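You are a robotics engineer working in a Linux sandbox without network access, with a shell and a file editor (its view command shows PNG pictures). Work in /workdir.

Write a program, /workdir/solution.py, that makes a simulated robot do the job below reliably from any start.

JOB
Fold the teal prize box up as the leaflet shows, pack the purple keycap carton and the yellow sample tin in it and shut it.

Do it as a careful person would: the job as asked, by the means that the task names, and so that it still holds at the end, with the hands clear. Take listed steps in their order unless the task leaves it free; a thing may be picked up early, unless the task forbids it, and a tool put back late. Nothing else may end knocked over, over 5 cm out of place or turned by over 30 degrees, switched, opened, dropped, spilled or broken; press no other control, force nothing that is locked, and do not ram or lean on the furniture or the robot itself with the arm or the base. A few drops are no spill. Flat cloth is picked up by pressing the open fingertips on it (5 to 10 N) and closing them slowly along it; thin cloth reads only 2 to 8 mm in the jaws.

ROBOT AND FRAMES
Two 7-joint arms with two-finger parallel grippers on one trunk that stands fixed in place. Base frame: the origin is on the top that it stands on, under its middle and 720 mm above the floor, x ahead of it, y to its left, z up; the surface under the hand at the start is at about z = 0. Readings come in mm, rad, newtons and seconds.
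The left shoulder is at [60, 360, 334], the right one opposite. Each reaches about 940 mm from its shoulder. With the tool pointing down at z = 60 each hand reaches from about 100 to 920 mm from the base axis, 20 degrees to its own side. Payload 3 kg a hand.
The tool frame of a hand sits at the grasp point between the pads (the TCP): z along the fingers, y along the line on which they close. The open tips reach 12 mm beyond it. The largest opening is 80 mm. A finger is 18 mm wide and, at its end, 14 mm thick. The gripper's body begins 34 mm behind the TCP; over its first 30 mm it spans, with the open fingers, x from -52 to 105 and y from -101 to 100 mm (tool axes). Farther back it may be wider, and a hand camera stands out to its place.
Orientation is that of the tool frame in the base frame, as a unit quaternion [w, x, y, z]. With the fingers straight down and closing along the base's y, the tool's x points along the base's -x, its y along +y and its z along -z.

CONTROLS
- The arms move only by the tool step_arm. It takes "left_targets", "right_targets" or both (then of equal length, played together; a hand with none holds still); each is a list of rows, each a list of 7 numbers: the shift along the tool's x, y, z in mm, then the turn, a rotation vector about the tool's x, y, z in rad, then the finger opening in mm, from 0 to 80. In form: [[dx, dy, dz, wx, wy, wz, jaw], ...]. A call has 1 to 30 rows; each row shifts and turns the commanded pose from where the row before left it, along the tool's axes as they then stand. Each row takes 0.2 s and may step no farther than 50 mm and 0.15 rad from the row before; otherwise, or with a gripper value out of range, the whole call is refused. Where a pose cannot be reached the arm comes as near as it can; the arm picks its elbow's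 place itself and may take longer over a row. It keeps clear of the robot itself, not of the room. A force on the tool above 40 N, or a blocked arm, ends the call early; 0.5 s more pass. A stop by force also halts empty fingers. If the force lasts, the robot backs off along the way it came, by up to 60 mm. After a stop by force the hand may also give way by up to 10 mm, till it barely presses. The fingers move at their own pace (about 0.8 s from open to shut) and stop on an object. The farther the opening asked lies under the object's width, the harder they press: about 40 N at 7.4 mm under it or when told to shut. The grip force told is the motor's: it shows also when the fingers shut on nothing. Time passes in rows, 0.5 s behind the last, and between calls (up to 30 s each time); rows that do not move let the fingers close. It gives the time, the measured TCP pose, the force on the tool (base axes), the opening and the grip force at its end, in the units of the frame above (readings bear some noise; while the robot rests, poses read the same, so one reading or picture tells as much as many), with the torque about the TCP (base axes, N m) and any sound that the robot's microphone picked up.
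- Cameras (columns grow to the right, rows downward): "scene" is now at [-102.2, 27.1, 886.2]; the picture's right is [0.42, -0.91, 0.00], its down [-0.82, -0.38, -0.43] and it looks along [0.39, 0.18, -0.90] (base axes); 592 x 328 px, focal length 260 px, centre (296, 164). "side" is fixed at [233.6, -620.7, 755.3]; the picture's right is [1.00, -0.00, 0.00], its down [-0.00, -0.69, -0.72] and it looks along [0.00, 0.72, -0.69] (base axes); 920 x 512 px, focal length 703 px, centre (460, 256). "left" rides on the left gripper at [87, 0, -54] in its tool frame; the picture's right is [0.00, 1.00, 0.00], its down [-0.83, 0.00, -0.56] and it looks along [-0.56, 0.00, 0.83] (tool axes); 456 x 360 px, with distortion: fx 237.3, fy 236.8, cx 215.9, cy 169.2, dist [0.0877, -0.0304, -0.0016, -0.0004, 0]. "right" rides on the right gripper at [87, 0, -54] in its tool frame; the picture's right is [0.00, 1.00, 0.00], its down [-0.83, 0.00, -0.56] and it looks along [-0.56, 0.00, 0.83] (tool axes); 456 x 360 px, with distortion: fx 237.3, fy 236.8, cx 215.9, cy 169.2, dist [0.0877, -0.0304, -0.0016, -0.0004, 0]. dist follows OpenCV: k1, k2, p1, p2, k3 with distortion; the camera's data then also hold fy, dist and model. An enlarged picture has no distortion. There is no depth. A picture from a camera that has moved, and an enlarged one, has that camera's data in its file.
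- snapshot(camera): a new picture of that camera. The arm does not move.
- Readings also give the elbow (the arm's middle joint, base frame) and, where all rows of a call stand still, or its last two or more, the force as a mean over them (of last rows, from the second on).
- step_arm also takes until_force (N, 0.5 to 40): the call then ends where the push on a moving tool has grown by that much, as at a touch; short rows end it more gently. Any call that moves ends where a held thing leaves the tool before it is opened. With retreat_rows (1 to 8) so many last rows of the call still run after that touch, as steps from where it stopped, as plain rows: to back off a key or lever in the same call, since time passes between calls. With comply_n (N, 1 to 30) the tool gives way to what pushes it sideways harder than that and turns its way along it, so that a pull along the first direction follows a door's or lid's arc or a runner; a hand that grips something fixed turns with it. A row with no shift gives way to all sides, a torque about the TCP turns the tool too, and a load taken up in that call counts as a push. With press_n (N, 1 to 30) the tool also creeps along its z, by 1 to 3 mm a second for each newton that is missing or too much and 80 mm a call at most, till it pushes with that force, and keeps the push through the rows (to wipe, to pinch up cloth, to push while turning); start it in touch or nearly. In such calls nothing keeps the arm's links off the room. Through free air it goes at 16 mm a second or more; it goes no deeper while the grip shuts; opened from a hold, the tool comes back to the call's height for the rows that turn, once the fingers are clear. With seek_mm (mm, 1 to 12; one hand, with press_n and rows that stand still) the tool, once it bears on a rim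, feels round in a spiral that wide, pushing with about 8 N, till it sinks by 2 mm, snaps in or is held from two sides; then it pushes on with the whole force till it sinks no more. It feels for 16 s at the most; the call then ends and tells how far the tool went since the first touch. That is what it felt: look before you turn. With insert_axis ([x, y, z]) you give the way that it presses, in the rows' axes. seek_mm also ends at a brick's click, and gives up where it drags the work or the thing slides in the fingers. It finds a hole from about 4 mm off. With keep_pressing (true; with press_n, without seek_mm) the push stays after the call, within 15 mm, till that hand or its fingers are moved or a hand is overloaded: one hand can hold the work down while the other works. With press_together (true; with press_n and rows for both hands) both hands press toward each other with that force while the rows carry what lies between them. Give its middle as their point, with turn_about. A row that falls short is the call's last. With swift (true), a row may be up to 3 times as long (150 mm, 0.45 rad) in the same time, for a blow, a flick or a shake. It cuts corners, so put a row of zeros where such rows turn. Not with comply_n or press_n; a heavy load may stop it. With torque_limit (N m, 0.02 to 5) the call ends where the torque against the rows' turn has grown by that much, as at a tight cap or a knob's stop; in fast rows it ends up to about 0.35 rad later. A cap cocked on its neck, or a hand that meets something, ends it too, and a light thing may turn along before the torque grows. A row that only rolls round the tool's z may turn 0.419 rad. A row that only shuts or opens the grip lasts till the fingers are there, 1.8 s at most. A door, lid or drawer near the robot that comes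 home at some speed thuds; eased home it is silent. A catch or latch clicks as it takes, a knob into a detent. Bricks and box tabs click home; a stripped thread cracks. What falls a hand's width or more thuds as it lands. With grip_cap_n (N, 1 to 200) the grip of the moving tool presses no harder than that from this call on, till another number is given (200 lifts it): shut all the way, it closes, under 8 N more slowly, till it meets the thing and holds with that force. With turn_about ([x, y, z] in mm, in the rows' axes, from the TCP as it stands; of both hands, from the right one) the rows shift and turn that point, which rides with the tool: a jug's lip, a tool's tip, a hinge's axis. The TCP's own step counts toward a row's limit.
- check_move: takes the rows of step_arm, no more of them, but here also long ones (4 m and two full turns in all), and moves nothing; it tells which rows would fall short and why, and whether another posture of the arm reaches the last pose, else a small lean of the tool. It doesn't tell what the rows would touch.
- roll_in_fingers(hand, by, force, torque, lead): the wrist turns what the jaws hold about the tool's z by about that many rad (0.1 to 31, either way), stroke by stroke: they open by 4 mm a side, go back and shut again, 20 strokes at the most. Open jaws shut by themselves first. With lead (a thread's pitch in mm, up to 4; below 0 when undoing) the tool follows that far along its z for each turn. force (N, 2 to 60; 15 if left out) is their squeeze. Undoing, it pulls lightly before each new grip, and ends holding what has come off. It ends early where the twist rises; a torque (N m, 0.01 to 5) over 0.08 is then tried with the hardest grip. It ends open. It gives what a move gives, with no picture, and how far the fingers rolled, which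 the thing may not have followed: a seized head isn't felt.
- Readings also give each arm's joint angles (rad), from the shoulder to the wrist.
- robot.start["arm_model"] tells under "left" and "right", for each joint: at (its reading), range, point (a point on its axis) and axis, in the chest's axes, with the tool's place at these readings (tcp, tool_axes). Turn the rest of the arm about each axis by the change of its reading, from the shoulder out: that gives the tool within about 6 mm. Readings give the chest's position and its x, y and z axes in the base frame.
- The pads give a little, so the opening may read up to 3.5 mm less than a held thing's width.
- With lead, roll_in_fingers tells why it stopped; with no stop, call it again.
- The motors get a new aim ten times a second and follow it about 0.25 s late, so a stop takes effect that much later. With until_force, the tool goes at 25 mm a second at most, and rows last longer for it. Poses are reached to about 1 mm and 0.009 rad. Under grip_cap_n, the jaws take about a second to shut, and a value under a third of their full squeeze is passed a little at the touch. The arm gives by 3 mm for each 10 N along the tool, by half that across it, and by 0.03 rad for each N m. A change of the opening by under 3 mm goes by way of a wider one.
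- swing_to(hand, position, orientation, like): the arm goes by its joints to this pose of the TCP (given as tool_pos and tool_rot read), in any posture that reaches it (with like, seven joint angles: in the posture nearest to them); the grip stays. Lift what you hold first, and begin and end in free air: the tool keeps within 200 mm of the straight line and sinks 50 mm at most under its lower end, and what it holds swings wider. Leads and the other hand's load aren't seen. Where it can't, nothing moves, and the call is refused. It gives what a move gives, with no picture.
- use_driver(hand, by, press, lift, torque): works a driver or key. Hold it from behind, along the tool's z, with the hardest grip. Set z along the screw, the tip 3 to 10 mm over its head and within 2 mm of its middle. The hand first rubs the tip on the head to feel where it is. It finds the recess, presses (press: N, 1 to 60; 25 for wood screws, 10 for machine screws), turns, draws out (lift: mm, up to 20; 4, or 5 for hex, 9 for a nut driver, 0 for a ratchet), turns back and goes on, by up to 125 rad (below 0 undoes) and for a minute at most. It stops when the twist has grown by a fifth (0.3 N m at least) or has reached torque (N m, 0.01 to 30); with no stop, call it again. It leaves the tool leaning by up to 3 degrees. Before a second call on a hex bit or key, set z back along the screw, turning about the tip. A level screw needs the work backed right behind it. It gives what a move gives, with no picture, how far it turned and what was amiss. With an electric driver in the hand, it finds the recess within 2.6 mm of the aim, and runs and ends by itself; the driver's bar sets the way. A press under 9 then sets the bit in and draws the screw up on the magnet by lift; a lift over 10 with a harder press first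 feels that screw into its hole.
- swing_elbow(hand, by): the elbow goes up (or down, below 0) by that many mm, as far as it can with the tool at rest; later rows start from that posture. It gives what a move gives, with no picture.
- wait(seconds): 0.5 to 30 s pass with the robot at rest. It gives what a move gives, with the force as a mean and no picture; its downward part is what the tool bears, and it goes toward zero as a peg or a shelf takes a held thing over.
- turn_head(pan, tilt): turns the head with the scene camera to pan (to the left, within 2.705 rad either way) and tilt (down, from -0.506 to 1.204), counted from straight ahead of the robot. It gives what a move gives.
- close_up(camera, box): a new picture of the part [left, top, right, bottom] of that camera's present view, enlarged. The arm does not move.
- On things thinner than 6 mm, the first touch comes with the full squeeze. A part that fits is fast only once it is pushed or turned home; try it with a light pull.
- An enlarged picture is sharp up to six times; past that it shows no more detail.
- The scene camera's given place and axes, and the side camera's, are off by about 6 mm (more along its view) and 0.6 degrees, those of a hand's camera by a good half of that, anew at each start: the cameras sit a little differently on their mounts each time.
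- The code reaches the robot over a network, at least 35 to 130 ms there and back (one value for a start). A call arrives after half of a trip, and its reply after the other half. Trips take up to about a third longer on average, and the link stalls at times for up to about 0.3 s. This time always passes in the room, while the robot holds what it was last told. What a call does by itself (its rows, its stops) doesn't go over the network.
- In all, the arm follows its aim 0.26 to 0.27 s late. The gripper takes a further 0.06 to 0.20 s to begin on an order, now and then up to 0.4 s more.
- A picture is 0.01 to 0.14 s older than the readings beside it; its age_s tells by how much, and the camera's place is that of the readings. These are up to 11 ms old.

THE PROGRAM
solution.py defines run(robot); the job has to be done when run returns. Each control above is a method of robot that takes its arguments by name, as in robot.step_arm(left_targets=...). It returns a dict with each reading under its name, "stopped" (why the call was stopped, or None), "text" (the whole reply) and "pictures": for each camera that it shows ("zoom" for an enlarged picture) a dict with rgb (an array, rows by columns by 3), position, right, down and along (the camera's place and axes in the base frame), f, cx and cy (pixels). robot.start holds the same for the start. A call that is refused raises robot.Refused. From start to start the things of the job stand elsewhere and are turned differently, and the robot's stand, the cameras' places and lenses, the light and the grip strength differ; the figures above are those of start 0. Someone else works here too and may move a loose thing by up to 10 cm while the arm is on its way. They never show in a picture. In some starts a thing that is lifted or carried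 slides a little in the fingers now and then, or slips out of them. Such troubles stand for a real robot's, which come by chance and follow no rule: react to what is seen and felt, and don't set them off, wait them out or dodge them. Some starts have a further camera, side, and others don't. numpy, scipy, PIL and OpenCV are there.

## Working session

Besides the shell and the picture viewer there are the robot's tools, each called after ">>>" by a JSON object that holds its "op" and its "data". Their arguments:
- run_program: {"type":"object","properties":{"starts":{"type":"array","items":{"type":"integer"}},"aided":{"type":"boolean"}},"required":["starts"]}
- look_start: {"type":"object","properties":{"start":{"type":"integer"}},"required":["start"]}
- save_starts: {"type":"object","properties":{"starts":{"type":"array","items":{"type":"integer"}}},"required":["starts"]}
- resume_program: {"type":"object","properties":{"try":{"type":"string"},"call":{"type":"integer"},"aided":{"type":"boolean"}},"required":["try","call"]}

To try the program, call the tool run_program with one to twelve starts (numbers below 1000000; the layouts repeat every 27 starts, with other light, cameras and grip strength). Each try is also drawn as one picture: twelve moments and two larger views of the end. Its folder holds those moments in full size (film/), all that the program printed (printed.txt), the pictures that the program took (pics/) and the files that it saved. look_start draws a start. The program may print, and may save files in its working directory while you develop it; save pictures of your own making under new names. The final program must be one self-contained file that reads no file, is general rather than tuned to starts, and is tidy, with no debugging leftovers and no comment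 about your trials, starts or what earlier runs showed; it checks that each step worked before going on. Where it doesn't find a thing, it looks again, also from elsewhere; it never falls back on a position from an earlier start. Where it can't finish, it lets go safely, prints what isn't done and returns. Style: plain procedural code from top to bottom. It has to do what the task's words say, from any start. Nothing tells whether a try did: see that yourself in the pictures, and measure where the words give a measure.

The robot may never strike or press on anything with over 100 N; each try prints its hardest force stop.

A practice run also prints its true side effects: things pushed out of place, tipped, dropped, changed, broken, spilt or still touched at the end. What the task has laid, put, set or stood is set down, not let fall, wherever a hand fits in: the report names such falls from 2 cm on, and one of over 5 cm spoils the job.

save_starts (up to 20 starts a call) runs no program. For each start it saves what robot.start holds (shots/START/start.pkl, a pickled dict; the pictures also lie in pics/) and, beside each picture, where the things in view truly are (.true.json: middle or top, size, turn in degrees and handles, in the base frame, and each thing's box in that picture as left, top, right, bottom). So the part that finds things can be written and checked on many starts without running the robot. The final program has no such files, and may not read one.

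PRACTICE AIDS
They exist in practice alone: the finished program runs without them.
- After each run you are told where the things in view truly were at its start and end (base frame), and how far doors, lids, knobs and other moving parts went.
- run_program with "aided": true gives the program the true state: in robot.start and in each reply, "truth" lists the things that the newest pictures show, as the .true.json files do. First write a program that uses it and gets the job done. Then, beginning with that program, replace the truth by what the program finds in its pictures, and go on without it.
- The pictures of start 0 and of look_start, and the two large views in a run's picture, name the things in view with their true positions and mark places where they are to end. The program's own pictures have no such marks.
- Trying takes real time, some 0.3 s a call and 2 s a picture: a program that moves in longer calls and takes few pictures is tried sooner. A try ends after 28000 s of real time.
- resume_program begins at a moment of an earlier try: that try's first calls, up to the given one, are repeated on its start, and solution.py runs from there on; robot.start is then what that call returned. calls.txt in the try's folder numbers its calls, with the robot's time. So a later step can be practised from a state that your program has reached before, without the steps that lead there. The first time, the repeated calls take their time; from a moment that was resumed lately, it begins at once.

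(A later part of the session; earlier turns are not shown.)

View /workdir/tmp/m.png

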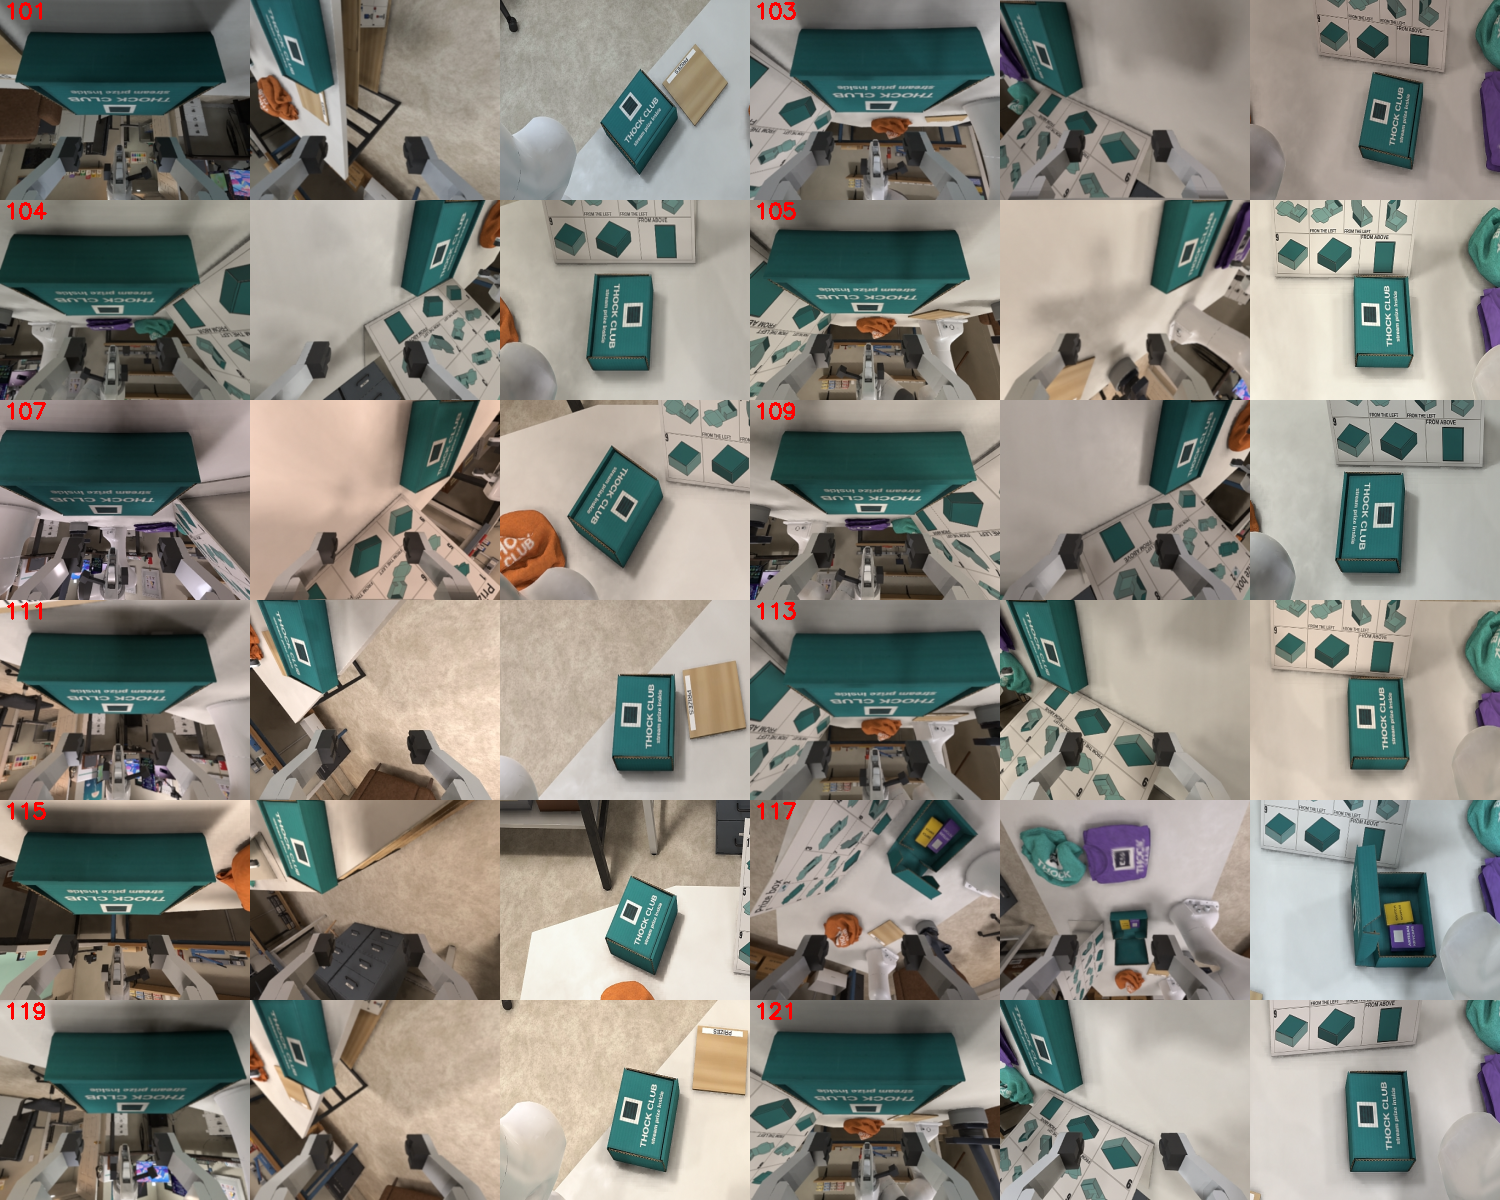

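View /workdir/runs/087_start117/film.png

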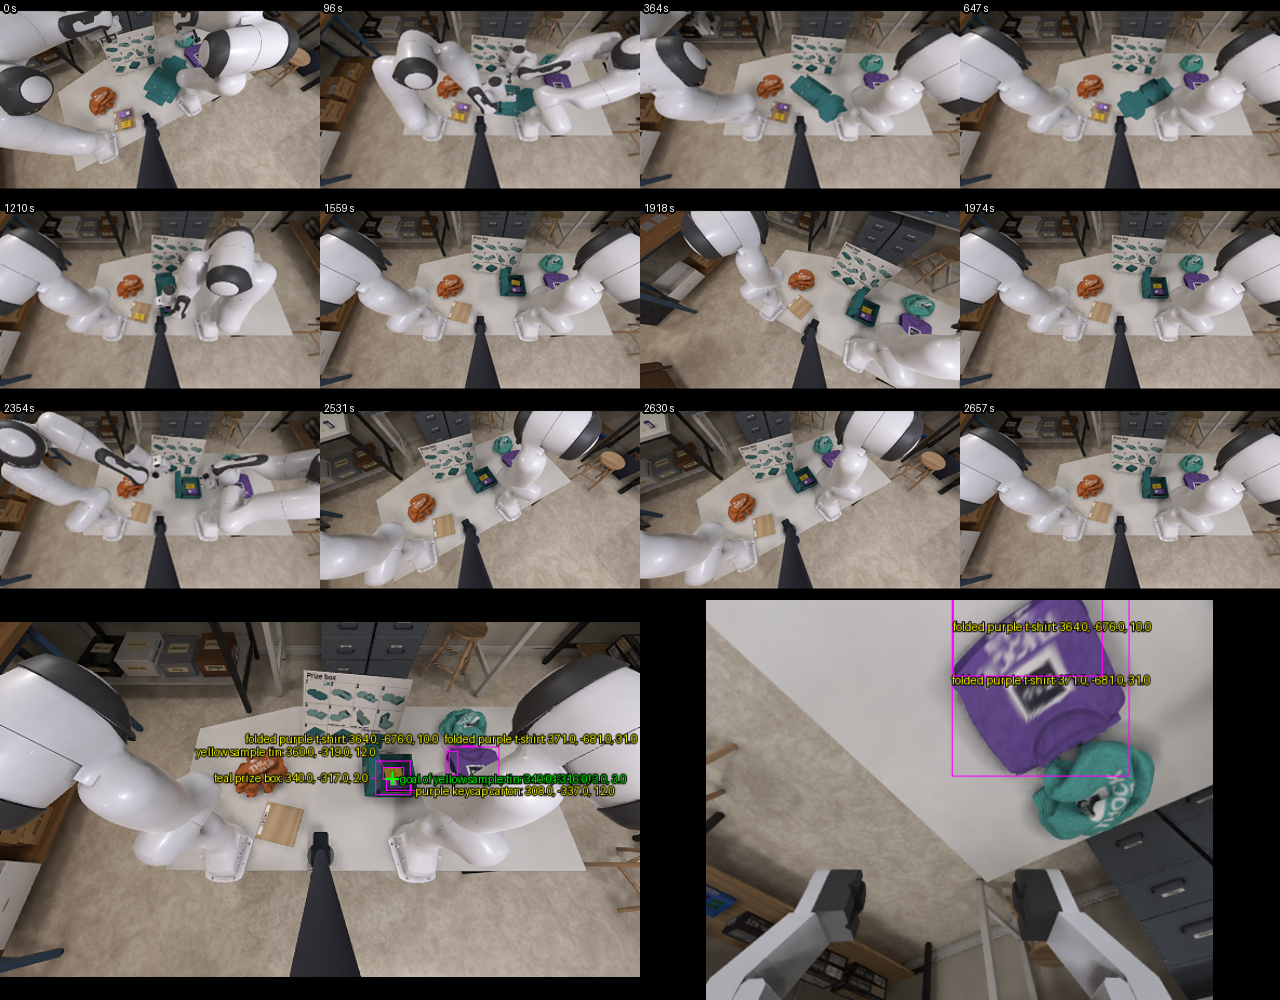

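```bash
cd /workdir && cmp solution.py runs/087_start117/solution.py && echo same; python3 -c "
import cv2,glob,os,numpy as np
fs=sorted(glob.glob('runs/087_start104/pics/*_zoom.png'),key=lambda f:int(os.path.basename(f).split('_')[0]))[-4:]
cv2.imwrite('tmp/m.png',np.hstack([cv2.resize(cv2.imread(f),(300,300)) for f in fs]))"
```

```text
same
```

View /workdir/tmp/m.png

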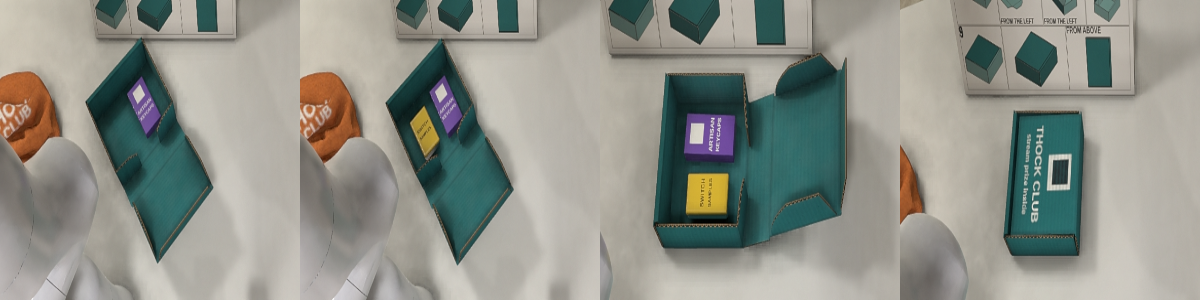

